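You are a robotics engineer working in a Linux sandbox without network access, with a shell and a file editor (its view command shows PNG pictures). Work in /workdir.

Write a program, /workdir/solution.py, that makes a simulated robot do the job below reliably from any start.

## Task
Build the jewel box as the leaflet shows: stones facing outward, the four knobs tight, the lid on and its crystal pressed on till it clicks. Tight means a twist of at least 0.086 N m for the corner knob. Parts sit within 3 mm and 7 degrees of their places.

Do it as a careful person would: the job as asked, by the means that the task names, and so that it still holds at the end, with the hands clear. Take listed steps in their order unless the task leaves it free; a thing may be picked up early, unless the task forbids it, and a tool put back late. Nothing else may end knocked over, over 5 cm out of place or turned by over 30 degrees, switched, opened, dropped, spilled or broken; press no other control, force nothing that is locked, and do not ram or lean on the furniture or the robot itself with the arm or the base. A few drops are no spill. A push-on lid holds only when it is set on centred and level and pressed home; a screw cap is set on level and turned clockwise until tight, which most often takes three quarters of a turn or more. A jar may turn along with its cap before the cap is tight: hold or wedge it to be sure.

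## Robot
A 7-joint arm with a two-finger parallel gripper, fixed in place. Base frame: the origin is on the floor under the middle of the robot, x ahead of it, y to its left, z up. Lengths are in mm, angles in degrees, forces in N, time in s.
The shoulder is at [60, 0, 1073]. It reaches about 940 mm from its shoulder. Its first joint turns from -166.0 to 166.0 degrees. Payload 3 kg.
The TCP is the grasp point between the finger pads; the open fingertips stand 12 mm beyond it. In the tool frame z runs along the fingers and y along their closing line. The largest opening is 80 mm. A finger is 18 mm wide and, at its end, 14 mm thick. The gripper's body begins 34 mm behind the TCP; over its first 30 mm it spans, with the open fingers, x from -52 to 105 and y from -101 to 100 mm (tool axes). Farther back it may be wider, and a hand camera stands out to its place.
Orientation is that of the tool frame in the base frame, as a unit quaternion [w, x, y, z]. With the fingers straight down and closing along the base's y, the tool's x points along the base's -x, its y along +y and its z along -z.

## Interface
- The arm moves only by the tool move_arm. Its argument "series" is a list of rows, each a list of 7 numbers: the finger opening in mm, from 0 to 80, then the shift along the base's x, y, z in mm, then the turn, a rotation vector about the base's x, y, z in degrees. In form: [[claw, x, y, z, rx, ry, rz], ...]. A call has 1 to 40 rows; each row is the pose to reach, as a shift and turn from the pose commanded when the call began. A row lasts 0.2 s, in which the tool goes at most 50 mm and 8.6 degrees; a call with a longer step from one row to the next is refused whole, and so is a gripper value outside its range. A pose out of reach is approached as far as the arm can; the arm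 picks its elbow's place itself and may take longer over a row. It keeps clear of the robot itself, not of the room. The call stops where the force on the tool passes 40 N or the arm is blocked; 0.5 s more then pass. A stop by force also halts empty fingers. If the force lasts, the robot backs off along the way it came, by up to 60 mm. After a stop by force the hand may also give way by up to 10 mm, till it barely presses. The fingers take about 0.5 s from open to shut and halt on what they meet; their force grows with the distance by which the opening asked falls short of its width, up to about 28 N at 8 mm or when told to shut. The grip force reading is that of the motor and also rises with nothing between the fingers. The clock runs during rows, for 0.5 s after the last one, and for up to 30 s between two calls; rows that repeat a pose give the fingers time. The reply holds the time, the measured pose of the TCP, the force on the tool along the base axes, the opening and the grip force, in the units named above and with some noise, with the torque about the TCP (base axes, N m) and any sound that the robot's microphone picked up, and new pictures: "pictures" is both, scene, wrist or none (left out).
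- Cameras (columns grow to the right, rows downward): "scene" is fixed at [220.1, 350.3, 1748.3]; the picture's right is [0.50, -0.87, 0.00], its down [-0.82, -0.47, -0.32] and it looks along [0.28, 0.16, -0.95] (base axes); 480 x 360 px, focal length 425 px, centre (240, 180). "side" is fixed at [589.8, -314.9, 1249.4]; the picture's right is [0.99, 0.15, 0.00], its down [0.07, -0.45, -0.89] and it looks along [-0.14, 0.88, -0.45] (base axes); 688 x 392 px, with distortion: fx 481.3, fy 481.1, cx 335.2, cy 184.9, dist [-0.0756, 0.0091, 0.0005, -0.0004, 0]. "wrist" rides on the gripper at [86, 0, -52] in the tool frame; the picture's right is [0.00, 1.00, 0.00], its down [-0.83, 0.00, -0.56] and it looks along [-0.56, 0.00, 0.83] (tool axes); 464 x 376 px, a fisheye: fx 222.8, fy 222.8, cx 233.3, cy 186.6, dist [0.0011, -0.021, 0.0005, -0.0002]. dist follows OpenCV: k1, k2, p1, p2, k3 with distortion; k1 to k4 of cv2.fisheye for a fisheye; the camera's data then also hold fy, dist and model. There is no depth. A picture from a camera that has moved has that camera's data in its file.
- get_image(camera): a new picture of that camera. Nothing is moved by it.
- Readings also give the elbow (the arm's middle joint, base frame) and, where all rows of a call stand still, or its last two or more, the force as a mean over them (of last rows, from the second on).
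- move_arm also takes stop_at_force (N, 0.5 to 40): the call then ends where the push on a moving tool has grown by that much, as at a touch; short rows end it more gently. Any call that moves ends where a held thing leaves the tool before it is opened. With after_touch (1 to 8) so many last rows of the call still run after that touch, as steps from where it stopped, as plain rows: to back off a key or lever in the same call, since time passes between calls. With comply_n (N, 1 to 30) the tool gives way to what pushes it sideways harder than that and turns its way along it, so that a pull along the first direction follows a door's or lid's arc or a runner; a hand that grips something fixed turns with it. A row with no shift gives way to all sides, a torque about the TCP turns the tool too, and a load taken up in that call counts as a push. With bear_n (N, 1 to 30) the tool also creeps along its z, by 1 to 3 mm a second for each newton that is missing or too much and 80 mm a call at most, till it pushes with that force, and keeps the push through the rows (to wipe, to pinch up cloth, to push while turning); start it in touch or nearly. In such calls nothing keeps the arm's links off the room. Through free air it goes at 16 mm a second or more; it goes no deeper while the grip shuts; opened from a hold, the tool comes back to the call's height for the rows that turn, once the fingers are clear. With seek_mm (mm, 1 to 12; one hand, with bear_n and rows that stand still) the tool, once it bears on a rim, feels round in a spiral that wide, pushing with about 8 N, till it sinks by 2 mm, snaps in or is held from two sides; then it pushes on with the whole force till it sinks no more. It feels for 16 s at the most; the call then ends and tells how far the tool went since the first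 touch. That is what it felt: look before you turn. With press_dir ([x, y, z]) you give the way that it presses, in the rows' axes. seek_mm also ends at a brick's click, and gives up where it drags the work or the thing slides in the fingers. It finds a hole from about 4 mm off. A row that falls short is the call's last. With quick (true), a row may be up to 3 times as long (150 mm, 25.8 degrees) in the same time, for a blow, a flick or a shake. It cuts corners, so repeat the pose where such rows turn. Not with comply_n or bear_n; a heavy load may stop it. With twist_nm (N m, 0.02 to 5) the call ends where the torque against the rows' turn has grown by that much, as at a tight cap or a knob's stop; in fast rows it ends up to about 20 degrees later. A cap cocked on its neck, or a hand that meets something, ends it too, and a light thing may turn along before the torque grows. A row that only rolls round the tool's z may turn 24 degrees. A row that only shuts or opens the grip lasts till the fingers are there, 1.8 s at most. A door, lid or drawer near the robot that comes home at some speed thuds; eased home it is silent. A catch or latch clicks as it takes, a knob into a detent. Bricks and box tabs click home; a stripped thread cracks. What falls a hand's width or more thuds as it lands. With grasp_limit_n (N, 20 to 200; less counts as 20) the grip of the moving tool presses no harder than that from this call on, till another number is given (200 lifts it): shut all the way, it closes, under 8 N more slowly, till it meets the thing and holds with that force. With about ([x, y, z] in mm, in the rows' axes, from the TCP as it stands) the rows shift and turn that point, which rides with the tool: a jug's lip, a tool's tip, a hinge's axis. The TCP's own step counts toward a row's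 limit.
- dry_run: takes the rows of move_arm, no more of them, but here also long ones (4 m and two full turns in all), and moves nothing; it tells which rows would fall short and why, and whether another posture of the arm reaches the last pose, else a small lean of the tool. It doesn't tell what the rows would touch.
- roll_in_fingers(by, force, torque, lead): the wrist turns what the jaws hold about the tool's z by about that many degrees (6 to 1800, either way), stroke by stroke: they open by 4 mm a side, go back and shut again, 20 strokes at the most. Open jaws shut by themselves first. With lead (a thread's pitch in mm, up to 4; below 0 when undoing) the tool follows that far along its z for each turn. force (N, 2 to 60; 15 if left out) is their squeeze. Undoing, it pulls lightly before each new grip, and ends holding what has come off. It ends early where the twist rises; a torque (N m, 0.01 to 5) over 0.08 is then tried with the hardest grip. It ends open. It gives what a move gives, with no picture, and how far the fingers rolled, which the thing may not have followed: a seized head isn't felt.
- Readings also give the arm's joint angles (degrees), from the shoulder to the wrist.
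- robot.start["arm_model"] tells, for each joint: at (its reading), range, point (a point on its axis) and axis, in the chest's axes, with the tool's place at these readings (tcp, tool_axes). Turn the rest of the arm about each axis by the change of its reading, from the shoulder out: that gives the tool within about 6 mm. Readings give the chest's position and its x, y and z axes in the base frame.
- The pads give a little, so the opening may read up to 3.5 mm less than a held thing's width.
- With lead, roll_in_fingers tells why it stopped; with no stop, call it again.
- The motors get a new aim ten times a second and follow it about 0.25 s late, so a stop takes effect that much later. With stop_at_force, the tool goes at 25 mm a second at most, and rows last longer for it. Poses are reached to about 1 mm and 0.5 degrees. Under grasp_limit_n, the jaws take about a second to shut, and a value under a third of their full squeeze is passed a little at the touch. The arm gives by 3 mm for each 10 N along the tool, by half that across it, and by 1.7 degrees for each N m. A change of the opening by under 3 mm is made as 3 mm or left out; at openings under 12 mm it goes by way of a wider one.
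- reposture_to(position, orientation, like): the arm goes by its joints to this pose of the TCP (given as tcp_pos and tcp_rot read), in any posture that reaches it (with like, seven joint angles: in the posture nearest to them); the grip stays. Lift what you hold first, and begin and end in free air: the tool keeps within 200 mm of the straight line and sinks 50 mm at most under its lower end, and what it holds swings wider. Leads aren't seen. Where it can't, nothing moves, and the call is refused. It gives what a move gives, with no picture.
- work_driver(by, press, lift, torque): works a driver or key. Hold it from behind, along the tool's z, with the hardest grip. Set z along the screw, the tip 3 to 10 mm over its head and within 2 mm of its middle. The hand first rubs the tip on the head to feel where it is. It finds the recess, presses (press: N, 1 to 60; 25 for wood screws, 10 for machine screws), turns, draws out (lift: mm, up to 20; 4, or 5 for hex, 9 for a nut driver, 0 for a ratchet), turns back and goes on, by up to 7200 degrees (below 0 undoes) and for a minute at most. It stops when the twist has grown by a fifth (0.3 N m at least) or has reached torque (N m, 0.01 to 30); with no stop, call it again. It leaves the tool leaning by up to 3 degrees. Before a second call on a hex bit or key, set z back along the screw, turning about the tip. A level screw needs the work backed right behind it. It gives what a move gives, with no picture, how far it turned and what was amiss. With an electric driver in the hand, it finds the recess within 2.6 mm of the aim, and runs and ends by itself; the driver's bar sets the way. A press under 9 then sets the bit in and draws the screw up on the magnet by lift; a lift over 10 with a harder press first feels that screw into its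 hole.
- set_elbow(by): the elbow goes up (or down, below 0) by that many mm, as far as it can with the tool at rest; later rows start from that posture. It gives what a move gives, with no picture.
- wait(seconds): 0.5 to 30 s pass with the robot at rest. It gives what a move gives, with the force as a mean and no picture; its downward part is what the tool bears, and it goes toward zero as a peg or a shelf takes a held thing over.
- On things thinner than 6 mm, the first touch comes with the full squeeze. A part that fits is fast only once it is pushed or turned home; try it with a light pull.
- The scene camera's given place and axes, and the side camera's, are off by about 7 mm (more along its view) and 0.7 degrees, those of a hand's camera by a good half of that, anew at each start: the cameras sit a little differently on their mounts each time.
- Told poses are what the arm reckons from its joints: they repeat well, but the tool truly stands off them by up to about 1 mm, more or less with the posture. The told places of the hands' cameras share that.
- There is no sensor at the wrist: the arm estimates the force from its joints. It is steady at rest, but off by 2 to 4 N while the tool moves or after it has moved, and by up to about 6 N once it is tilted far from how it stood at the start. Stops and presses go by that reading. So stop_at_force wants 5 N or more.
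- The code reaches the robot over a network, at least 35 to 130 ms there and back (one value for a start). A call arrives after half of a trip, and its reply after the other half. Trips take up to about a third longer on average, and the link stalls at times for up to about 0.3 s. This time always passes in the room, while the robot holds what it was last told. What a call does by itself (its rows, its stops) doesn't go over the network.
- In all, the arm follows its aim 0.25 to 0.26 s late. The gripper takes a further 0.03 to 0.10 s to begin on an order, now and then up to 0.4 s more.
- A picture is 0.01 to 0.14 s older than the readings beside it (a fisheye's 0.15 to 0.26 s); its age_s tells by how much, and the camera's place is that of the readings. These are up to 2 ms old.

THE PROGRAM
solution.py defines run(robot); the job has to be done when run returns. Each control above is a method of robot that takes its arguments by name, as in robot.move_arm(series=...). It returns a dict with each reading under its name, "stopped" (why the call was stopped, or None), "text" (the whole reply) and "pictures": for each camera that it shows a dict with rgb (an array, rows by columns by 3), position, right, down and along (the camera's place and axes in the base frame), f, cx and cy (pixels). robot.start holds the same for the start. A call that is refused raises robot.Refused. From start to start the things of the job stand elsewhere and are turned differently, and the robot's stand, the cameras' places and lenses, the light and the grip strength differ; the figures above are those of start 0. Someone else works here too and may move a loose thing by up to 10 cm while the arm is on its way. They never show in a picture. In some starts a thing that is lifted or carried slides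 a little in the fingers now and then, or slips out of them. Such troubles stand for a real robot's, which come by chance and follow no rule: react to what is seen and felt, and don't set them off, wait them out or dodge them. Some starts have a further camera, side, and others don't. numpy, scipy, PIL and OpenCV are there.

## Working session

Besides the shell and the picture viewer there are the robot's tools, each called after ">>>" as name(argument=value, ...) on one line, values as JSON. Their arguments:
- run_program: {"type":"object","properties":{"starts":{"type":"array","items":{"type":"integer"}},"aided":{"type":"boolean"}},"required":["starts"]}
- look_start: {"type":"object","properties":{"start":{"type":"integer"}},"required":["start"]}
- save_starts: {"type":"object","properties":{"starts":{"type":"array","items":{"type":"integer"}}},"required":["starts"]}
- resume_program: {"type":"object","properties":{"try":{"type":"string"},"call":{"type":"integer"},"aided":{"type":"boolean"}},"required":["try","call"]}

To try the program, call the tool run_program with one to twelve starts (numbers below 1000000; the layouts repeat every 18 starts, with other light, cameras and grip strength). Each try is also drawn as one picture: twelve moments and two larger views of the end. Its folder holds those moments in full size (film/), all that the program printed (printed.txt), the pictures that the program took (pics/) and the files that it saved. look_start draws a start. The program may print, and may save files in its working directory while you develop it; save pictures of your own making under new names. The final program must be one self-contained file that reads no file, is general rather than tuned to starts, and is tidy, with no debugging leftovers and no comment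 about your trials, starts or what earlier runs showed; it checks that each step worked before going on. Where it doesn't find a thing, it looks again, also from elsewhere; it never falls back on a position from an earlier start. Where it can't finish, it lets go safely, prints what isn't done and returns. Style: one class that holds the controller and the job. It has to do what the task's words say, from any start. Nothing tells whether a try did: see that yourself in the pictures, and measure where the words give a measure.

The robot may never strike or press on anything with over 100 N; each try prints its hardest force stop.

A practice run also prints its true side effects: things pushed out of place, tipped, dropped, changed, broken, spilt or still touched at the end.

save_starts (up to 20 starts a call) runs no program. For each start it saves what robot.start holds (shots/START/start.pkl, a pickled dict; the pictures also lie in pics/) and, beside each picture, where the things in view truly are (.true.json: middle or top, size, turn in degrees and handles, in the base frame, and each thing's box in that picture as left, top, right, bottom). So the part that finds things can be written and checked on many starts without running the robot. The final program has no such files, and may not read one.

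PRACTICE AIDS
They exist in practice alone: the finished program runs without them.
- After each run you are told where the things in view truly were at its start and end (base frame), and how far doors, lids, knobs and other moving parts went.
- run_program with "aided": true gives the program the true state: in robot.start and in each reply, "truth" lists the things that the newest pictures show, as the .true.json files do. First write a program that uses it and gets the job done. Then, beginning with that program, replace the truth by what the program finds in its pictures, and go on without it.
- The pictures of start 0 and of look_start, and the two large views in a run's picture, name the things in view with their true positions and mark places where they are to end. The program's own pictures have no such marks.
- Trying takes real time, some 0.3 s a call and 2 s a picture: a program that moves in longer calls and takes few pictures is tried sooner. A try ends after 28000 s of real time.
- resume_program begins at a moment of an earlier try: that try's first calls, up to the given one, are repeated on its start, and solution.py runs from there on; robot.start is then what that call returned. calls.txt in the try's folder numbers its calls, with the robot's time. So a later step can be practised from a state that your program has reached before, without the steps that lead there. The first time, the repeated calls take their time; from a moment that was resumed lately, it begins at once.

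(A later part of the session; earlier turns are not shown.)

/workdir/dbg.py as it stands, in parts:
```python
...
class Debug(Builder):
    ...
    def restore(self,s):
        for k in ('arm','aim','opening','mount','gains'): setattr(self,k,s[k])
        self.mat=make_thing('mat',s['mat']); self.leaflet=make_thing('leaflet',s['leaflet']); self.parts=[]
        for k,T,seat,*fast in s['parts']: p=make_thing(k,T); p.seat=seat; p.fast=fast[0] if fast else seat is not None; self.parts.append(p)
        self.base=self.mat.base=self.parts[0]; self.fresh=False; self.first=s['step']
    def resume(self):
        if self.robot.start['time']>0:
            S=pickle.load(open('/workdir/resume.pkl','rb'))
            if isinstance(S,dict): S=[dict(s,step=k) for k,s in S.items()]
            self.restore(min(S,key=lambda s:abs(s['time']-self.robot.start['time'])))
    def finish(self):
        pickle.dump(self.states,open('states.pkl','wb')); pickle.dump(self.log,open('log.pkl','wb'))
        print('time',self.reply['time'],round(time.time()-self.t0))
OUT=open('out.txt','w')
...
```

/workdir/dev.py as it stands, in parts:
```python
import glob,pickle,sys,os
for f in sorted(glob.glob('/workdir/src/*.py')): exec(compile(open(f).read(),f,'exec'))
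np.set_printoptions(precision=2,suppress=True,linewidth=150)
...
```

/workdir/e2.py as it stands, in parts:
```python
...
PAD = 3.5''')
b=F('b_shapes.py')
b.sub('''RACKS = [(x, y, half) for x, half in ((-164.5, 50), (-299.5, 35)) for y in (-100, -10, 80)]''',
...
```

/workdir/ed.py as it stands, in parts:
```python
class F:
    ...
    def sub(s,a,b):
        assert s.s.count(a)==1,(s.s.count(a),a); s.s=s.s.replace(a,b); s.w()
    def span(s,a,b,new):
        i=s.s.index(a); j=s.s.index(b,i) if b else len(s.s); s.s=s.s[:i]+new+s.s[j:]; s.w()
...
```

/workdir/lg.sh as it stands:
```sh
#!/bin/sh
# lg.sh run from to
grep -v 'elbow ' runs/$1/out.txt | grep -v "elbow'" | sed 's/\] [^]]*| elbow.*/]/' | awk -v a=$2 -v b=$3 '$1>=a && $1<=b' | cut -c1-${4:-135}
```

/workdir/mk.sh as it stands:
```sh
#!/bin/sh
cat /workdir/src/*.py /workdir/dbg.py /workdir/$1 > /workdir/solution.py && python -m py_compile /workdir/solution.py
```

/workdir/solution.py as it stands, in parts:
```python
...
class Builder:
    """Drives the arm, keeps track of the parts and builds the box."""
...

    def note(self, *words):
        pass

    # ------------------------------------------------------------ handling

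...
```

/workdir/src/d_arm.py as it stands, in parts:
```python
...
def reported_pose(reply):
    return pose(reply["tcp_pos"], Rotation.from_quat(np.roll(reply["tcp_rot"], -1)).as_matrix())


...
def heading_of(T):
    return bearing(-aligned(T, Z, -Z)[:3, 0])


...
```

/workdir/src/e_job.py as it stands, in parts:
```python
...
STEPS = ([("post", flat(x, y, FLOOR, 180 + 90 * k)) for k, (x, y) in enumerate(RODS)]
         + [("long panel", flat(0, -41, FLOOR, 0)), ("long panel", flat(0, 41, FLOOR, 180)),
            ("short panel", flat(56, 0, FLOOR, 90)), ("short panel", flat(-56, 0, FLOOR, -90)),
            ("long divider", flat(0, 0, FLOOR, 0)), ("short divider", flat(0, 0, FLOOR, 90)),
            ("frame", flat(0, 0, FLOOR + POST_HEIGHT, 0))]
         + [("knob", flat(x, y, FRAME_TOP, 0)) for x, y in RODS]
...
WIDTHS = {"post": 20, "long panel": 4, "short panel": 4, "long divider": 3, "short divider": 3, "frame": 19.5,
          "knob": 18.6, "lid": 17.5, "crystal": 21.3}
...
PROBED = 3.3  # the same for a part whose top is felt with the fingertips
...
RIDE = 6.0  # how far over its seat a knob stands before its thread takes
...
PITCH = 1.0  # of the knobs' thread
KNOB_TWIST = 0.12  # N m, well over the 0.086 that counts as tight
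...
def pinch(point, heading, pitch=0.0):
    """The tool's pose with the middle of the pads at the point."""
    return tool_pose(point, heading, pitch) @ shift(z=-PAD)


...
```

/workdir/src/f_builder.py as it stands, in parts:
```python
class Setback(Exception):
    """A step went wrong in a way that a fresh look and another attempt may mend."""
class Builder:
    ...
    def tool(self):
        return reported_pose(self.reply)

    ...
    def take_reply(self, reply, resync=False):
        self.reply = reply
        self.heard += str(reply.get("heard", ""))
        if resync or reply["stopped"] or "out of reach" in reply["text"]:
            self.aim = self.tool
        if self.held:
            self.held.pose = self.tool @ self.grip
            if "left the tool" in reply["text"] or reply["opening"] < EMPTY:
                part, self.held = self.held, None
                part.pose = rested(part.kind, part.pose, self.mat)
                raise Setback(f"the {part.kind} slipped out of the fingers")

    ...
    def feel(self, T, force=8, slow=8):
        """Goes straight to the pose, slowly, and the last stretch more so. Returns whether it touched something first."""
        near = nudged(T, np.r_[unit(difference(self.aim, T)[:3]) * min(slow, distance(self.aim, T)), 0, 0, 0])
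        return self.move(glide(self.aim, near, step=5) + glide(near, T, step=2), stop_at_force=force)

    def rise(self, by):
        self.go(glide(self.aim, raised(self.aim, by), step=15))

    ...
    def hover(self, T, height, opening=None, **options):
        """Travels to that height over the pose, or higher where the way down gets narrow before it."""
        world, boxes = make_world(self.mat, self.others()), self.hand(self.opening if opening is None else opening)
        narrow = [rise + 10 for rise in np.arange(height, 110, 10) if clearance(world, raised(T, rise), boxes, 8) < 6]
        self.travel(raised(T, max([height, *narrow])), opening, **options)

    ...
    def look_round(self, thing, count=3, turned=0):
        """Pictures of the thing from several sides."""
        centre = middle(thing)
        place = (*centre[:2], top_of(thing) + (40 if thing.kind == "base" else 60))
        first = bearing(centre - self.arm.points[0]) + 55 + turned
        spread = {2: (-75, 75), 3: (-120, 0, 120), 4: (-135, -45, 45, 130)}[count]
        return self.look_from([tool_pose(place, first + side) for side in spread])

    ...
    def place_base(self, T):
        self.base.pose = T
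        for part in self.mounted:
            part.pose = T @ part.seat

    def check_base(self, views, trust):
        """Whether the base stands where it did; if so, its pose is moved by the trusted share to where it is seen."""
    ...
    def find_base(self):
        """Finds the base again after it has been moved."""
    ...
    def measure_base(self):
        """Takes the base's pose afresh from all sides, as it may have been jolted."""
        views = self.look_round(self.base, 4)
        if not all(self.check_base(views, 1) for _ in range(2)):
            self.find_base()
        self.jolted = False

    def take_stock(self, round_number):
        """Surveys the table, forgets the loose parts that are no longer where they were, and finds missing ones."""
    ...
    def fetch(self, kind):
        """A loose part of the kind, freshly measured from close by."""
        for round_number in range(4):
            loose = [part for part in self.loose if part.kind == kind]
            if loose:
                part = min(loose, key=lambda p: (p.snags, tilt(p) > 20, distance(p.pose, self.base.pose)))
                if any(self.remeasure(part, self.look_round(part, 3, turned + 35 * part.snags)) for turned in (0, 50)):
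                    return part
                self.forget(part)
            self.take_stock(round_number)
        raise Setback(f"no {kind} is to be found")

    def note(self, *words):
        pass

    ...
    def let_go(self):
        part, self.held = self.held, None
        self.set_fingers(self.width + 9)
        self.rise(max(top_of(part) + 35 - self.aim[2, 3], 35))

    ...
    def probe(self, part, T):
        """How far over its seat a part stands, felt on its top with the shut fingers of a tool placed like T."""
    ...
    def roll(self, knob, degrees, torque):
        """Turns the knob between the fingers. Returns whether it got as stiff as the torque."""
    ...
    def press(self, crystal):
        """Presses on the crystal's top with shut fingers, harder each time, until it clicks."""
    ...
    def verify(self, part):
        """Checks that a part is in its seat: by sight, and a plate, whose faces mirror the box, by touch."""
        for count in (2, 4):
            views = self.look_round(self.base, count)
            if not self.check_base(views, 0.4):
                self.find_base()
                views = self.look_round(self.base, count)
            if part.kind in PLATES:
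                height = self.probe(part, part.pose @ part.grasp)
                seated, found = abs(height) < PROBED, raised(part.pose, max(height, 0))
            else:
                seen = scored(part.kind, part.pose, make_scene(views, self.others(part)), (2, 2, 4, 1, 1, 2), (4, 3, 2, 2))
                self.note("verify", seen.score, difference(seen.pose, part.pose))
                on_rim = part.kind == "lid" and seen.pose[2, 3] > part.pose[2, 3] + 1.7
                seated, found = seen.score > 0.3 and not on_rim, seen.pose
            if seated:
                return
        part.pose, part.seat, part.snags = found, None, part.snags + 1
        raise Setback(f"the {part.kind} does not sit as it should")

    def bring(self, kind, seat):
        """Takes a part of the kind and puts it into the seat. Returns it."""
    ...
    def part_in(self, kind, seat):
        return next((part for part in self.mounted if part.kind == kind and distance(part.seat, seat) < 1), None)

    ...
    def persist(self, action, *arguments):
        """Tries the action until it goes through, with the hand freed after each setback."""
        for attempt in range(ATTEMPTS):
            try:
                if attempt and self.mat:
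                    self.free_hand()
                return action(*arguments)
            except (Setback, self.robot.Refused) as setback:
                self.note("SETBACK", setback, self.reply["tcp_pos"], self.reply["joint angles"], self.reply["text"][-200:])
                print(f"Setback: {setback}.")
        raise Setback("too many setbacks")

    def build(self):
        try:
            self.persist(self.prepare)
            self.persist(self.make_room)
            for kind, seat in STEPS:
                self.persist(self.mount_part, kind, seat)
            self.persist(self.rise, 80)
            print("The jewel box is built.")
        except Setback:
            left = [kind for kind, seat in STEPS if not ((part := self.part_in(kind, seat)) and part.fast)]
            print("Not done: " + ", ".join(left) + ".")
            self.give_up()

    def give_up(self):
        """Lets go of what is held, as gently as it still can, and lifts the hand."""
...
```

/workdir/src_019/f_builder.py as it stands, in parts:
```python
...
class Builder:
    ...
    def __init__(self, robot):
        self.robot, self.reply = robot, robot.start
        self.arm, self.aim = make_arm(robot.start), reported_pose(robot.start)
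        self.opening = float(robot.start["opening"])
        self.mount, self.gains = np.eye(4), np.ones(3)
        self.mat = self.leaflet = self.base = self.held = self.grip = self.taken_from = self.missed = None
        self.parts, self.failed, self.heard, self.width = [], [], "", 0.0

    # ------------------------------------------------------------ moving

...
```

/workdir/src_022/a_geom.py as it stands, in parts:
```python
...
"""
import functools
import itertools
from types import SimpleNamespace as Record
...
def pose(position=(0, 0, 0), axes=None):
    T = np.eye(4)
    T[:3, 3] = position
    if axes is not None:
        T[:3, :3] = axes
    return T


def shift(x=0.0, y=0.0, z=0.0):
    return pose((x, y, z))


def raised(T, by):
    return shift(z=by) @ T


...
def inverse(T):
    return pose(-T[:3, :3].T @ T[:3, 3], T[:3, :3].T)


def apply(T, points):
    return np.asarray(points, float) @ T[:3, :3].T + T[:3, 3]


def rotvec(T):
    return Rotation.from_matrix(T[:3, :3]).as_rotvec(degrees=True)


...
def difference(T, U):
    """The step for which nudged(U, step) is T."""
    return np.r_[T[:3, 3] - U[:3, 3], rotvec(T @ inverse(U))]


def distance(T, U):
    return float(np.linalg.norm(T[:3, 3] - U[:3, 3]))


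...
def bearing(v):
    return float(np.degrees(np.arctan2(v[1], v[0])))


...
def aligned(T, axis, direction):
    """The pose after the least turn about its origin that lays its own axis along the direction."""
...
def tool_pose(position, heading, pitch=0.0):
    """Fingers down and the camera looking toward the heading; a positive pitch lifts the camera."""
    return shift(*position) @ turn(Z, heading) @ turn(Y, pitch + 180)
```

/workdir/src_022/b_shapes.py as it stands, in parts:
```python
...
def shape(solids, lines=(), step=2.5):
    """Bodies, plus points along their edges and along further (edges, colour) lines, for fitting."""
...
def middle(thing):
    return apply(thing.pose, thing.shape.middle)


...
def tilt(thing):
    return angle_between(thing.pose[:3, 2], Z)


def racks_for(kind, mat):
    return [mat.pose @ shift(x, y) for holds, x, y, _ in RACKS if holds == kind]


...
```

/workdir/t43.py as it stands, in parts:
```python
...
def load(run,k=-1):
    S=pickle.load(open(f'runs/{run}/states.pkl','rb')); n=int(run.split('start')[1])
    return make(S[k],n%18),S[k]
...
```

```bash
cd /workdir; cp runs/024_start5406/states.pkl resume.pkl; cat > x9.py <<'E'
def run(robot):
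    r=robot.start
    def show(tag,r):
        T=reported_pose(r)
        print(tag,r['time'],r.get('fingers rolled'),r['stopped'],np.array(r['tcp_pos']),'lean',rotvec(T@inverse(aligned(T,Z,-Z)))[:2].round(2).tolist(),'head %.0f'%heading_of(T),np.array(r['joint angles']),np.array(r['wrist_force']),r['opening'],flush=True)
    def truth():
        r=robot.get_image(camera='wrist')
        print('   ',[(u['name'],u['centre'],u['yaw']) for u in r.get('truth',[]) if u['name'] in('marble base',) or u['name']=='corner knob' and u['centre'][2]>800])
    show('start',r); truth()
    for k in range(7):
        r=robot.roll_in_fingers(by=300,torque=0.12,lead=1); show('roll',r); truth()
        if k==0: print(r['text'])
        if r['stopped']: break
E
sh mk.sh x9.py
```

```text
(no output)
```

>>> resume_program(try="024_start5406", call=338, aided=true)

```text
start 5406: the program ran to its end; ended at 1267 s after 15 calls; force stops 0; side effects: none; picture: runs/025_start5406/film.png
truly, at the start (base frame, mm): marble base middle [394.0, 573.0, 791.0], turned -51.0 degrees; corner post middle [230.0, 550.0, 776.0], turned -173.0 degrees; corner post middle [516.0, 484.0, 776.0], turned -171.0 degrees; corner post middle [413.0, 260.0, 776.0], turned -80.0 degrees; corner post middle [300.0, 523.0, 776.0], turned 7.0 degrees; long panel middle [158.0, 553.0, 776.0], turned -46.0 degrees; short panel middle [129.0, 712.0, 776.0], turned -46.0 degrees; long panel middle [223.0, 615.0, 776.0], turned -46.0 degrees; short panel middle [194.0, 775.0, 776.0], turned -46.0 degrees; long divider middle [288.0, 677.0, 770.0], turned -46.0 degrees; short divider middle [64.0, 650.0, 770.0], turned -46.0 degrees; jewel box lid middle [297.0, 354.0, 762.0], turned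 -106.0 degrees; top frame middle [594.0, 343.0, 763.0], turned -46.0 degrees; corner knob middle [177.0, 452.0, 750.0], turned 29.0 degrees; corner knob middle [508.0, 304.0, 758.0], turned -10.0 degrees; corner knob middle [333.0, 671.0, 758.0], turned -102.0 degrees
truly, at the end (base frame, mm): marble base middle [391.0, 569.0, 791.0], turned -51.0 degrees; corner post middle [388.0, 639.0, 793.0], turned -141.0 degrees; corner post middle [394.0, 500.0, 793.0], turned 39.0 degrees; corner post middle [458.0, 552.0, 793.0], turned 129.0 degrees; corner post middle [324.0, 587.0, 793.0], turned -51.0 degrees; long panel middle [359.0, 544.0, 793.0], turned -51.0 degrees; short panel middle [425.0, 526.0, 793.0], turned 39.0 degrees; long panel middle [422.0, 595.0, 793.0], turned 129.0 degrees; short panel middle [356.0, 613.0, 793.0], turned -141.0 degrees; long divider middle [391.0, 570.0, 787.0], turned -51.0 degrees; short divider middle [391.0, 569.0, 787.0], turned -141.0 degrees; jewel box lid middle [297.0, 354.0, 762.0], turned -106.0 degrees; top frame middle [391.0, 569.0, 824.0], turned -51.0 degrees; corner knob middle [177.0, 452.0, 750.0], turned 29.0 degrees; corner knob middle [509.0, 304.0, 758.0], turned -10.0 degrees; corner knob middle [324.0, 587.0, 837.0], turned 154.0 degrees
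start 1104.3 150.0 None [396.7 503.  846.7] lean [-0.07, 0.34] head 24 [ 47.1  28.6   9.2 114.9  -6.9  37.2  36.8] [-0.7 -0.3 -0.6] 29.2
    [('marble base', [393.0, 573.0, 791.0], -50.0), ('corner knob', [326.0, 590.0, 837.0], 154.0)]
roll 1130.2 300.0 None [397.3 502.9 846. ] lean [-0.23, 0.26] head 84 [ 47.5  28.7   8.7 114.7  -6.9  37.4 -23.1] [-2.   0.3 -1.7] 29.2
    [('marble base', [393.0, 572.0, 791.0], -50.0), ('corner knob', [326.0, 588.0, 837.0], 154.0)]
time: 1130.2
tcp_pos: [397.3, 502.9, 846.0]
tcp_rot: [-0.003, -0.668, 0.744, 0.0]
wrist_force: [-2.0, 0.3, -1.7]
mean force: [-1.81, 0.29, -1.53]
ft_torque: [-0.22, -0.16, -0.02]
opening: 29.2
finger_force: 0.0
joint angles: [47.5, 28.7, 8.7, 114.7, -6.9, 37.4, -23.1]
elbow: [201.8, 173.1, 1311.1]
chest position: [0.1, 0.1, 1072.8]
chest axes: [[1.0, 0.0, 0.0], [0.0, 1.0, 0.0], [0.0, 0.0, 1.0]]
fingers rolled: 300.0
strokes: 4
roll 1148.0 300.0 None [397.5 502.2 845.4] lean [-0.25, 0.33] head -37 [ 64.8  28.8  -8.8 114.8   7.2  37.4  87.8] [-0.3 -1.1  1. ] 29.0
    [('marble base', [393.0, 572.0, 791.0], -50.0), ('corner knob', [326.0, 588.0, 837.0], 154.0)]
roll 1173.3 300.0 None [397.5 502.4 844.7] lean [-0.5, 0.72] head 23 [ 55.5  28.7   0.6 114.4   0.1  37.8  32.7] [-0.6 -0.3 -0.1] 29.0
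    [('marble base', [393.0, 571.0, 791.0], -50.0), ('corner knob', [326.0, 587.0, 837.0], 154.0)]
roll 1199.1 300.0 None [396.5 501.1 844.1] lean [-0.53, 0.6] head 83 [ 48.2  28.8   8.  114.8  -6.   37.6 -22.8] [-0.8 -0.2 -0.5] 29.0
    [('marble base', [392.0, 570.0, 791.0], -51.0), ('corner knob', [325.0, 587.0, 837.0], 154.0)]
roll 1216.8 300.0 None [396.1 500.7 843.5] lean [-0.4, 0.62] head -37 [ 65.7  28.9  -9.8 115.    8.3  37.4  88. ] [-1.8  0.8  0.5] 29.0
    [('marble base', [392.0, 570.0, 791.0], -51.0), ('corner knob', [325.0, 587.0, 837.0], 154.0)]
roll 1242.6 300.0 None [395.2 500.3 842.9] lean [-0.15, 0.79] head 22 [ 56.9  28.4  -0.8 115.4   1.6  36.7  32.8] [-1.2  0.4 -0.5] 29.0
    [('marble base', [392.0, 570.0, 791.0], -51.0), ('corner knob', [325.0, 588.0, 837.0], 154.0)]
roll 1266.5 213.0 the twist at the wrist rose to the torque asked for [395.3 500.3 842.4] lean [-0.44, 0.84] head 28 [ 56.8  28.6  -0.6 115.1   1.3  37.2  27.5] [-0.7 -0.8 -0.3] 28.8
    [('marble base', [391.0, 569.0, 791.0], -51.0), ('corner knob', [324.0, 587.0, 837.0], 154.0)]
```

```bash
cd /workdir; grep -h '!!' runs/0*/out.txt | sed 's/^ *[0-9]* !! //; s/\[.*//; s/row [0-9]*/row N/; s/[0-9]* N /X N /' | sort | uniq -c | sort -rn | head -20; grep -n "jolted" src/*.py; sed -n '/def roll/,/def press/p;/def bring/,/def persist/p' src/f_builder.py
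```

```text
    102 None None 
     35 None snap 
     28 stopped in row N: it sank and bears again, or is held from two sides; the commanded pose is now the measured one None 
     16 stopped in row N: the held thing left the tool; the commanded pose is now the measured one None 
     13 stopped in row N: the force on the tool passed its limit at X N (the readings are from after the stop); the commanded pose is now the measured one None 
      6 the jaws are shut, and hold nothing None 
      3 stopped in row N: the held thing left the tool; the commanded pose is now the measured one thud 
      1 the grip shut on nothing thud 
      1 None thud 
src/f_builder.py:16:        self.parts, self.failed, self.heard, self.width, self.jolted = [], [], "", 0.0, False
src/f_builder.py:338:        """Takes the base's pose afresh from all sides, as it may have been jolted."""
src/f_builder.py:342:        self.jolted = False
src/f_builder.py:625:                self.jolted = True
src/f_builder.py:747:        if self.jolted:
    def roll(self, knob, degrees, torque):
        """Turns the knob between the fingers. Returns whether it got as stiff as the torque."""
        self.opening = WIDTHS["knob"] + 10
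        self.take_reply(self.robot.roll_in_fingers(by=degrees, torque=torque, lead=np.sign(degrees) * PITCH), resync=True)
        knob.turned += self.reply["fingers rolled"]
        self.note("roll", self.reply.get("fingers rolled"), self.reply["stopped"], self.tool[2, 3], self.heard[-30:])
        if "nothing" in (self.reply["stopped"] or ""):
            knob.seat = None
            raise Setback("the knob has come off its rod")
        return "torque" in (self.reply["stopped"] or "")

    def tighten(self, knob):
        """Screws down a knob that sits on its rod until the twist shows it tight, twice over."""
        heading = bearing(knob.pose[:3, 3] - self.arm.points[0]) + 45
        for _ in range(5):
            grip = pinch(apply(knob.pose, (0, 0, 12 + max(RIDE - PITCH * knob.turned / 360, 0))), heading)
            if distance(self.aim, grip) > 8:
                self.travel(raised(grip, 40), WIDTHS["knob"] + 12)
                self.feel(grip)
            if self.roll(knob, 1800, KNOB_TWIST) and self.roll(knob, 90, KNOB_TWIST):
                self.rise(40)
                if self.probe(knob, tool_pose(apply(knob.pose, (0, 0, 30)), heading_of(self.aim))) < PROBED:
                    knob.fast = True
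                    return
                self.go(glide(self.aim, raised(grip, 40)), WIDTHS["knob"] + 12)
                self.feel(pinch(grip[:3, 3], heading_of(self.aim)))
                self.roll(knob, -400, 2 * KNOB_TWIST)
        self.rise(40)
        self.verify(knob)
        raise Setback("the knob does not get tight")

    def press(self, crystal):
    def bring(self, kind, seat):
        """Takes a part of the kind and puts it into the seat. Returns it."""
        for _ in range(6):
            part = self.fetch(kind)
            plan = self.plan_install(part, self.base.pose @ seat) if tilt(part) < 20 else None
            if plan:
                break
            self.regrasp(part)
        else:
            raise Setback(f"the {kind} does not come to stand")
        part.grasp, seat = plan[0], seat @ plan[1]
        self.pick(part, part.pose @ part.grasp)
        self.carry_to(seat)
        self.heard = ""
        self.insert(self.base.pose @ seat)
        if kind == "crystal":
            self.move([self.aim] * 8, bear_n=30)
            self.note("press", self.held.pose[2, 3] - (self.base.pose @ seat)[2, 3], self.heard)
        if kind == "knob":
            self.held = None
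        else:
            self.let_go()
        part.seat, part.pose, part.fast = seat, self.base.pose @ seat, kind not in GEMS
        if kind == "knob":
            part.turned = 0
            self.roll(part, 150, KNOB_TWIST)
        return part

    def part_in(self, kind, seat):
        return next((part for part in self.mounted if part.kind == kind and distance(part.seat, seat) < 1), None)

    def mount_part(self, kind, seat):
        """One step of the leaflet, taken up from wherever it has got to."""
        if self.jolted:
            self.measure_base()
        part = self.part_in(kind, seat) or self.bring(kind, seat)
        if kind == "knob" and not part.fast:
            self.tighten(part)
        self.verify(part)
        if kind == "crystal":
            if "snap" not in self.heard:
                self.press(part)
                self.verify(part)
            if "snap" not in self.heard:
                raise Setback("the crystal does not click")
            part.fast = True

    def persist(self, action, *arguments):
```

```bash
cd /workdir; cat > p1.py <<'E'
from ed import *
f=F('f_builder.py')
f.sub('''        self.parts, self.failed, self.heard, self.width, self.jolted = [], [], "", 0.0, False
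''','''        self.parts, self.failed, self.heard, self.width = [], [], "", 0.0
        self.jolted = self.bumped = False  # the base may have moved a little; anything may have moved far
''')
f.sub('''        self.heard += str(reply.get("heard", ""))
''','''        self.heard += str(reply.get("heard", ""))
        self.bumped |= any(word in (reply["stopped"] or "") for word in ("passed its limit", "blocked"))
''')
f.sub('''                part = min(loose, key=lambda p: (p.snags, tilt(p) > 20, distance(p.pose, self.base.pose)))
''','''                part = min(loose, key=lambda p: (not is_over(p, self.base), p.snags, tilt(p) > 20,
                                                 distance(p.pose, self.base.pose)))
''')
f.span('    def roll(self, knob','    def press(self','''    def roll(self, knob, degrees, torque):
        """Turns the knob between the fingers. Returns whether it got as stiff as the torque.

        The hand wanders a little from stroke to stroke, and takes the box along.
        """
        before, self.opening, self.jolted = self.tool, WIDTHS["knob"] + 10, True
        self.take_reply(self.robot.roll_in_fingers(by=degrees, torque=torque, lead=np.sign(degrees) * PITCH), resync=True)
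        self.place_base(shift(*difference(self.tool, before)[:2]) @ self.base.pose)
        knob.turned += self.reply.get("fingers rolled", 0)
        stop = self.reply["stopped"] or ""
        self.note("roll", self.reply.get("fingers rolled"), stop, self.tool[:3, 3], self.heard[-30:])
        if "nothing" in stop:
            self.rise(40)
            self.verify(knob)
            raise Setback("the fingers have lost the knob")
        return "torque" in stop

    def reach_round(self, knob):
        """Brings the open fingers round a knob on its rod, unless they are there."""
        height = 12 + np.clip(RIDE - PITCH * knob.turned / 360, 0, RIDE)
        grip = pinch(apply(knob.pose, (0, 0, height)), bearing(knob.pose[:3, 3] - self.arm.points[0]) + 45)
        if distance(self.aim, grip) > 8:
            self.hover(grip, 40, WIDTHS["knob"] + 12)
            if self.feel(grip) and distance(self.tool, grip) > 4:
                self.jolted = True
                raise Setback("the fingers do not get round the knob")

    def tighten(self, knob):
        """Screws down a knob that sits on its rod until the twist shows it tight, twice over, and it is felt to be down."""
        for _ in range(5):
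            self.reach_round(knob)
            if self.roll(knob, 1800, KNOB_TWIST) and self.roll(knob, 90, KNOB_TWIST):
                self.rise(40)
                if self.probe(knob, tool_pose(apply(knob.pose, (0, 0, 30)), heading_of(self.aim))) < PROBED:
                    knob.fast = True
                    return
                self.reach_round(knob)
                self.roll(knob, -400, 2 * KNOB_TWIST)
        self.rise(40)
        self.verify(knob)
        raise Setback("the knob does not get tight")

''')
f.sub('''        for count in (2, 4):
            views = self.look_round(self.base, count)
''','''        self.measure_base()
        for count in (2, 4):
            views = self.look_round(self.base, count)
''')
f.sub('''        """Takes the base's pose afresh from all sides, as it may have been jolted."""
        views = self.look_round(self.base, 4)
        if not all(self.check_base(views, 1) for _ in range(2)):
            self.find_base()
        self.jolted = False
''','''        """Takes the base's pose afresh from all sides if it may have been jolted; after a bump, from high up first."""
        if self.bumped:
            self.take_stock(0)
        if self.jolted or self.bumped:
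            views = self.look_round(self.base, 4)
            if not all(self.check_base(views, 1) for _ in range(2)):
                self.find_base()
        self.jolted = self.bumped = False
''')
f.sub('''        if self.jolted:
            self.measure_base()
        part = self.part_in(kind, seat) or self.bring(kind, seat)
        if kind == "knob" and not part.fast:
            self.tighten(part)
        self.verify(part)
''','''        self.measure_base()
        part = self.part_in(kind, seat) or self.bring(kind, seat)
        if kind != "knob":
            self.verify(part)
        elif not part.fast:
            self.tighten(part)
''')
f.sub('''            part = self.fetch(kind)
            plan =''','''            part = self.fetch(kind)
            if part.turned and np.linalg.norm(middle(part) - apply(self.base.pose @ seat, part.shape.middle)) < 10:
                part.seat, part.pose = seat, self.base.pose @ seat  # a knob that is on its thread must not be lifted
                return part
            plan =''')
b=F('b_shapes.py')
b.sub('''def racks_for(''','''def is_over(thing, base):
    return (np.abs(apply(inverse(base.pose), middle(thing))[:2]) < base.shape.size[:2] / 2).all()


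def racks_for(''')
E
python p1.py; sh mk.sh x5.py; sed -n '/def free_hand/,/def lower/p;/def find_base/,/def forget/p' src/f_builder.py
```

```text
    def find_base(self):
        """Finds the base again after it has been moved."""
        for attempt in range(3):
            views = self.survey(attempt - 1) if attempt else self.look_round(self.base)
            scene = make_scene(views, self.others(self.base, *self.mounted))
            rim_level = make_thing("mat", raised(self.mat.pose, FLOOR + POST_HEIGHT))
            guesses = [self.base.pose, *search("base", scene, self.mat, count=2), *search("frame", scene, rim_level, count=2)]
            boxes = [self.box_at(T @ turn(Z, yaw), scene) for T in guesses for yaw in (0, 180)]
            box = max(boxes, key=lambda box: box.score + 0.01 * (box.pose[:3, 0] @ self.base.pose[:3, 0]))
            if box.score > 0.4:
                self.place_base(box.pose)
                if self.check_base(self.look_round(self.base), 1):
                    return
        raise Setback("the base is not to be found")

    def measure_base(self):
        """Takes the base's pose afresh from all sides if it may have been jolted; after a bump, from high up first."""
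        if self.bumped:
            self.take_stock(0)
        if self.jolted or self.bumped:
            views = self.look_round(self.base, 4)
            if not all(self.check_base(views, 1) for _ in range(2)):
                self.find_base()
        self.jolted = self.bumped = False

    def take_stock(self, round_number):
        """Surveys the table, forgets the loose parts that are no longer where they were, and finds missing ones."""
        views = self.survey(round_number)
        if not self.check_base(views, 0):
            self.find_base()
        for part in self.loose:
            scene = make_scene(views, self.others(part))
            if part is not self.held and exposure(part, scene) > 0.3 and likeness(part, scene) < 0.2:
                self.forget(part)
        self.find_parts(views)

    def forget(self, part):
    def free_hand(self):
        """Brings the hand into free air, and puts what it holds back where it came from."""
        self.aim = self.tool
        if not self.held and self.opening == 0:
            self.set_fingers(self.reply["opening"] + 10)
        self.rise(np.clip(self.mat.pose[2, 3] + 190 - self.aim[2, 3], 5, 70))
        if self.held:
            self.set_down(self.taken_from)

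    # ------------------------------------------------------------ mounting

    def carry_to(self, seat):
        """Brings the held part over its seat, with the grip and the base measured afresh."""
        height = max(map(top_of, [self.base, *self.mounted])) + 28 - (self.base.pose @ seat)[2, 3]
        for _ in range(2):
            self.travel(raised(self.base.pose @ seat, height) @ inverse(self.grip), pictures="wrist")
            self.measure_slide()
            if self.check_base([self.view()], 0.3):
                return self.go([raised(self.base.pose @ seat, height) @ inverse(self.grip)])
            self.find_base()
        raise Setback("the base does not stay in its place")

    def lower(self, target):
```

```bash
cd /workdir; cat > x9.py <<'E'
def run(robot):
    b=Debug(robot)
    try:
        S=pickle.load(open('/workdir/resume.pkl','rb')); b.restore([s for s in S if s['step']==12][0])
        b.aim=b.tool; b.opening=28.6
        k=min([p for p in b.loose if p.kind=='knob'],key=lambda p:np.linalg.norm(middle(p)[:2]-(463,371)))
        k.seat=STEPS[12][1]; k.pose=b.base.pose@k.seat; k.turned=150
        b.build()
    except Exception: traceback.print_exc(file=OUT); print('CRASH')
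    b.finish()
E
sh mk.sh x9.py; cp -r src src_026
```

```text
(no output)
```

>>> resume_program(try="024_start5406", call=338)

```text
start 5406: the program ran to its end; ended at 1826 s after 111 calls; force stops 0; side effects: none; picture: runs/026_start5406/film.png
truly, at the start (base frame, mm): marble base middle [394.0, 573.0, 791.0], turned -51.0 degrees; corner post middle [230.0, 550.0, 776.0], turned -173.0 degrees; corner post middle [516.0, 484.0, 776.0], turned -171.0 degrees; corner post middle [413.0, 260.0, 776.0], turned -80.0 degrees; corner post middle [300.0, 523.0, 776.0], turned 7.0 degrees; long panel middle [158.0, 553.0, 776.0], turned -46.0 degrees; short panel middle [129.0, 712.0, 776.0], turned -46.0 degrees; long panel middle [223.0, 615.0, 776.0], turned -46.0 degrees; short panel middle [194.0, 775.0, 776.0], turned -46.0 degrees; long divider middle [288.0, 677.0, 770.0], turned -46.0 degrees; short divider middle [64.0, 650.0, 770.0], turned -46.0 degrees; jewel box lid middle [297.0, 354.0, 762.0], turned -106.0 degrees; top frame middle [594.0, 343.0, 763.0], turned -46.0 degrees; corner knob middle [177.0, 452.0, 750.0], turned 29.0 degrees; corner knob middle [508.0, 304.0, 758.0], turned -10.0 degrees; corner knob middle [333.0, 671.0, 758.0], turned -102.0 degrees
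truly, at the end (base frame, mm): marble base middle [391.0, 569.0, 791.0], turned -53.0 degrees; corner post middle [390.0, 639.0, 793.0], turned -143.0 degrees; corner post middle [392.0, 500.0, 793.0], turned 37.0 degrees; corner post middle [458.0, 550.0, 793.0], turned 128.0 degrees; corner post middle [325.0, 589.0, 793.0], turned -53.0 degrees; long panel middle [358.0, 545.0, 793.0], turned -53.0 degrees; short panel middle [425.0, 526.0, 793.0], turned 37.0 degrees; long panel middle [423.0, 594.0, 793.0], turned 127.0 degrees; short divider middle [391.0, 569.0, 787.0], turned -143.0 degrees; jewel box lid middle [391.0, 570.0, 836.0], turned -53.0 degrees; top frame middle [391.0, 569.0, 824.0], turned -53.0 degrees; corner knob middle [458.0, 549.0, 837.0], turned -86.0 degrees; corner knob middle [390.0, 639.0, 837.0], turned 105.0 degrees; corner knob middle [325.0, 589.0, 837.0], turned 152.0 degrees; corner knob middle [392.0, 500.0, 837.0], turned -150.0 degrees; lid crystal middle [391.0, 570.0, 854.0], turned -24.0 degrees
The jewel box is built.
time 1826.1 1581
```

```bash
cd /workdir; sh lg.sh 026_start5406 0 5000 170 | grep -E 'roll|probe|==|FIND|SETB|base' | cut -c1-130 | head -70; diff -r src src_026 && echo same
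```

```text
1104 == knob:12 t 0 
1173 roll 1180.00  [394.5 501.3 844.3]  
1239 roll 881.00  [391.9 497.5 842.4]  
1250 roll 2.00 the twist at the wrist rose to the torque asked for [391.9 497.7 842.3]  
1260 roll 2.00 the twist at the wrist rose to the torque asked for [391.7 497.8 842.3]  
1267 probe -0.41 
1267 == knob:13 t 453 
1282 base 0.65 0.60 0.46 [ 1.3 -0.3 -2.7] 
1282 base 0.68 0.57 0.46 [ 0.1 -0.1 -0.2] 
1337 base 0.71 0.64 0.41 [ 0.1  0.5 -0.4] 
1356 roll 150.00  [457.4 547.2 846.9]  
1424 roll 1160.00  [456.7 547.1 844.5]  
1489 roll 893.00 the twist at the wrist rose to the torque asked for [457.3 546.7 842.3]  
1500 roll 1.00 the twist at the wrist rose to the torque asked for [457.7 547.1 842.3]  
1507 probe 0.04 
1507 == knob:14 t 983 
1521 base 0.68 0.56 0.50 [-0.1  0.   0.3] 
1521 base 0.68 0.56 0.50 [-0.  0.  0.] 
1552 base 0.68 0.61 0.47 [-0.3 -0.4  0. ] 
1564 roll 150.00  [390.8 637.3 846.5]  
1631 roll 1160.00  [390.6 638.1 843.8]  
1695 roll 852.00 the twist at the wrist rose to the torque asked for [390.4 637.8 842. ]  
1705 roll 2.00 the twist at the wrist rose to the torque asked for [390.5 638.2 842.1]  
1712 probe -0.35 
1712 == lid:15 t 1450 
1730 base 0.68 0.56 0.52 [0.8 0.8 0.2] 
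1730 base 0.68 0.56 0.52 [ 0.  0. -0.] 
1755 base 0.74 0.60 0.64 [-0.1  0.4  0.1] 
1772 base 0.81 0.67 0.52 [0.1 0.3 0.1] 
1772 == crystal:16 t 1513 
1804 base 0.89 0.73 0.93 [ 0.1 -0.5  0.1] 
1823 base 0.80 0.66 0.54 [-0.   0.3  0.1] 
same
```

```bash
cd /workdir; cat > fin.py <<'E'
import glob,re
s=''.join(open(f).read() for f in sorted(glob.glob('/workdir/src/*.py')))
s=s.replace('''    def note(self, *words):
        pass

''','')
s=''.join(l for l in s.splitlines(True) if not l.strip().startswith('self.note('))
s=s.rstrip()+'\n\n\ndef run(robot):\n    Builder(robot).build()\n'
assert 'note' not in s.replace('notes',''), [l for l in s.splitlines() if 'note' in l]
open('/workdir/solution.py','w').write(s)
E
python fin.py && python -m py_compile solution.py; python -m pyflakes solution.py 2>&1 | head; wc solution.py; awk 'length>125' solution.py | wc -l; grep -n '#' solution.py | grep -v -- '-----' | cut -c1-170; python - <<'E'
import ast,re
src=open('/workdir/solution.py').read(); t=ast.parse(src)
names=[n.name for n in ast.walk(t) if isinstance(n,ast.FunctionDef)]+[x.id for n in t.body if isinstance(n,ast.Assign) for tg in n.targets for x in ast.walk(tg) if isinstance(x,ast.Name)]
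print('unused',[n for n in names if len(re.findall(r'\b'+n+r'\b',src))<2])
for f in ast.walk(t):
    if isinstance(f,ast.FunctionDef):
        st={x.id for x in ast.walk(f) if isinstance(x,ast.Name) and isinstance(x.ctx,ast.Store)}
        ld={x.id for x in ast.walk(f) if isinstance(x,ast.Name) and isinstance(x.ctx,ast.Load)}
        if st-ld-{'_'}: print(f.name,st-ld-{'_'})
print(re.findall(r'\bopen\(|pickle|truth',src))
E
```

```text
python3.13: No module named pyflakes
 1923 12229 96457 solution.py
5
880:        moving = [0, 1, 3, 4, 5, 6] if trial < 15 else list(range(7))  # round a straight wrist, the elbow has to give
963:PITCHES = (0, -14, -29, 14, 27, 38, 47)  # the hand's leans that still let it reach down to the table
964:PAD = 3.5  # from the TCP to the middle of the pads, along the fingers
965:EMPTY = 1.2  # shut fingers that read less hold nothing
966:SEATED = 2.5  # a part that stops no farther over its seat is down
967:PROBED = 3.3  # the same for a part whose top is felt with the fingertips
968:SLID = (8.5, 27.0)  # a plate that stops this far over its seat most likely hangs lower in the fingers than it did
970:RIDE = 6.0  # how far over its seat a knob stands before its thread takes
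971:ENTERED = {"knob": 7.4, "crystal": 5.0}  # over its seat, for a gem whose hole has found the rod or pin
972:PITCH = 1.0  # of the knobs' thread
973:KNOB_TWIST = 0.12  # N m, well over the 0.086 that counts as tight
1143:        self.jolted = self.bumped = False  # the base may have moved a little; anything may have moved far
1844:                part.seat, part.pose = seat, self.base.pose @ seat  # a knob that is on its thread must not be lifted
unused ['run', '__init__']
[]
```

```bash
cd /workdir; cat > p1.py <<'E'
from ed import *
a=F('a_geom.py')
a.sub('import functools\n','import contextlib\nimport functools\n')
f=F('f_builder.py')
f.sub('''            except (Setback, self.robot.Refused) as setback:''','''            except (Setback, self.robot.Refused, np.linalg.LinAlgError) as setback:''')
f.sub('''        except Setback:
            if self.held:
                self.feel(raised(self.aim, self.mat.pose[2, 3] - self.aim[2, 3]), 6)
                self.let_go()
''','''        except Setback:
            with contextlib.suppress(Setback, self.robot.Refused):
                if self.held:
                    self.feel(raised(self.aim, self.mat.pose[2, 3] - self.aim[2, 3]), 6)
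                    self.let_go()
''')
E
python p1.py; python fin.py; python -c "import solution; print('ok')"; awk 'length>125{print FNR": "$0}' solution.py; cp solution.py final_027.py; cp -r src src_027
```

```text
ok
253:     walls = [np.array([(x + inset, y, z) for inset in (-3, 3) for y, z in ((0, 0), (305, 0), (76, -132))]) for x in (-209, 209)]
991:         rails = [((x, side * 41.25, 3.5), heading, abs(x) / 4) for x, side, heading in lattice((0, -24, 24), (1, -1), (0, 180))]
992:         rails += [((side * 56.25, y, 3.5), heading, 3 + abs(y) / 4) for y, side, heading in lattice((0, -14, 14), (1, -1), (90, -90))]
1453:             guesses = [self.base.pose, *search("base", scene, self.mat, count=2), *search("frame", scene, rim_level, count=2)]
1651:                 if length % 30 == 0 and (ways := sum(self.effort(world, step @ T, gape(part, T) + 6) < np.inf for T in holds)):
```

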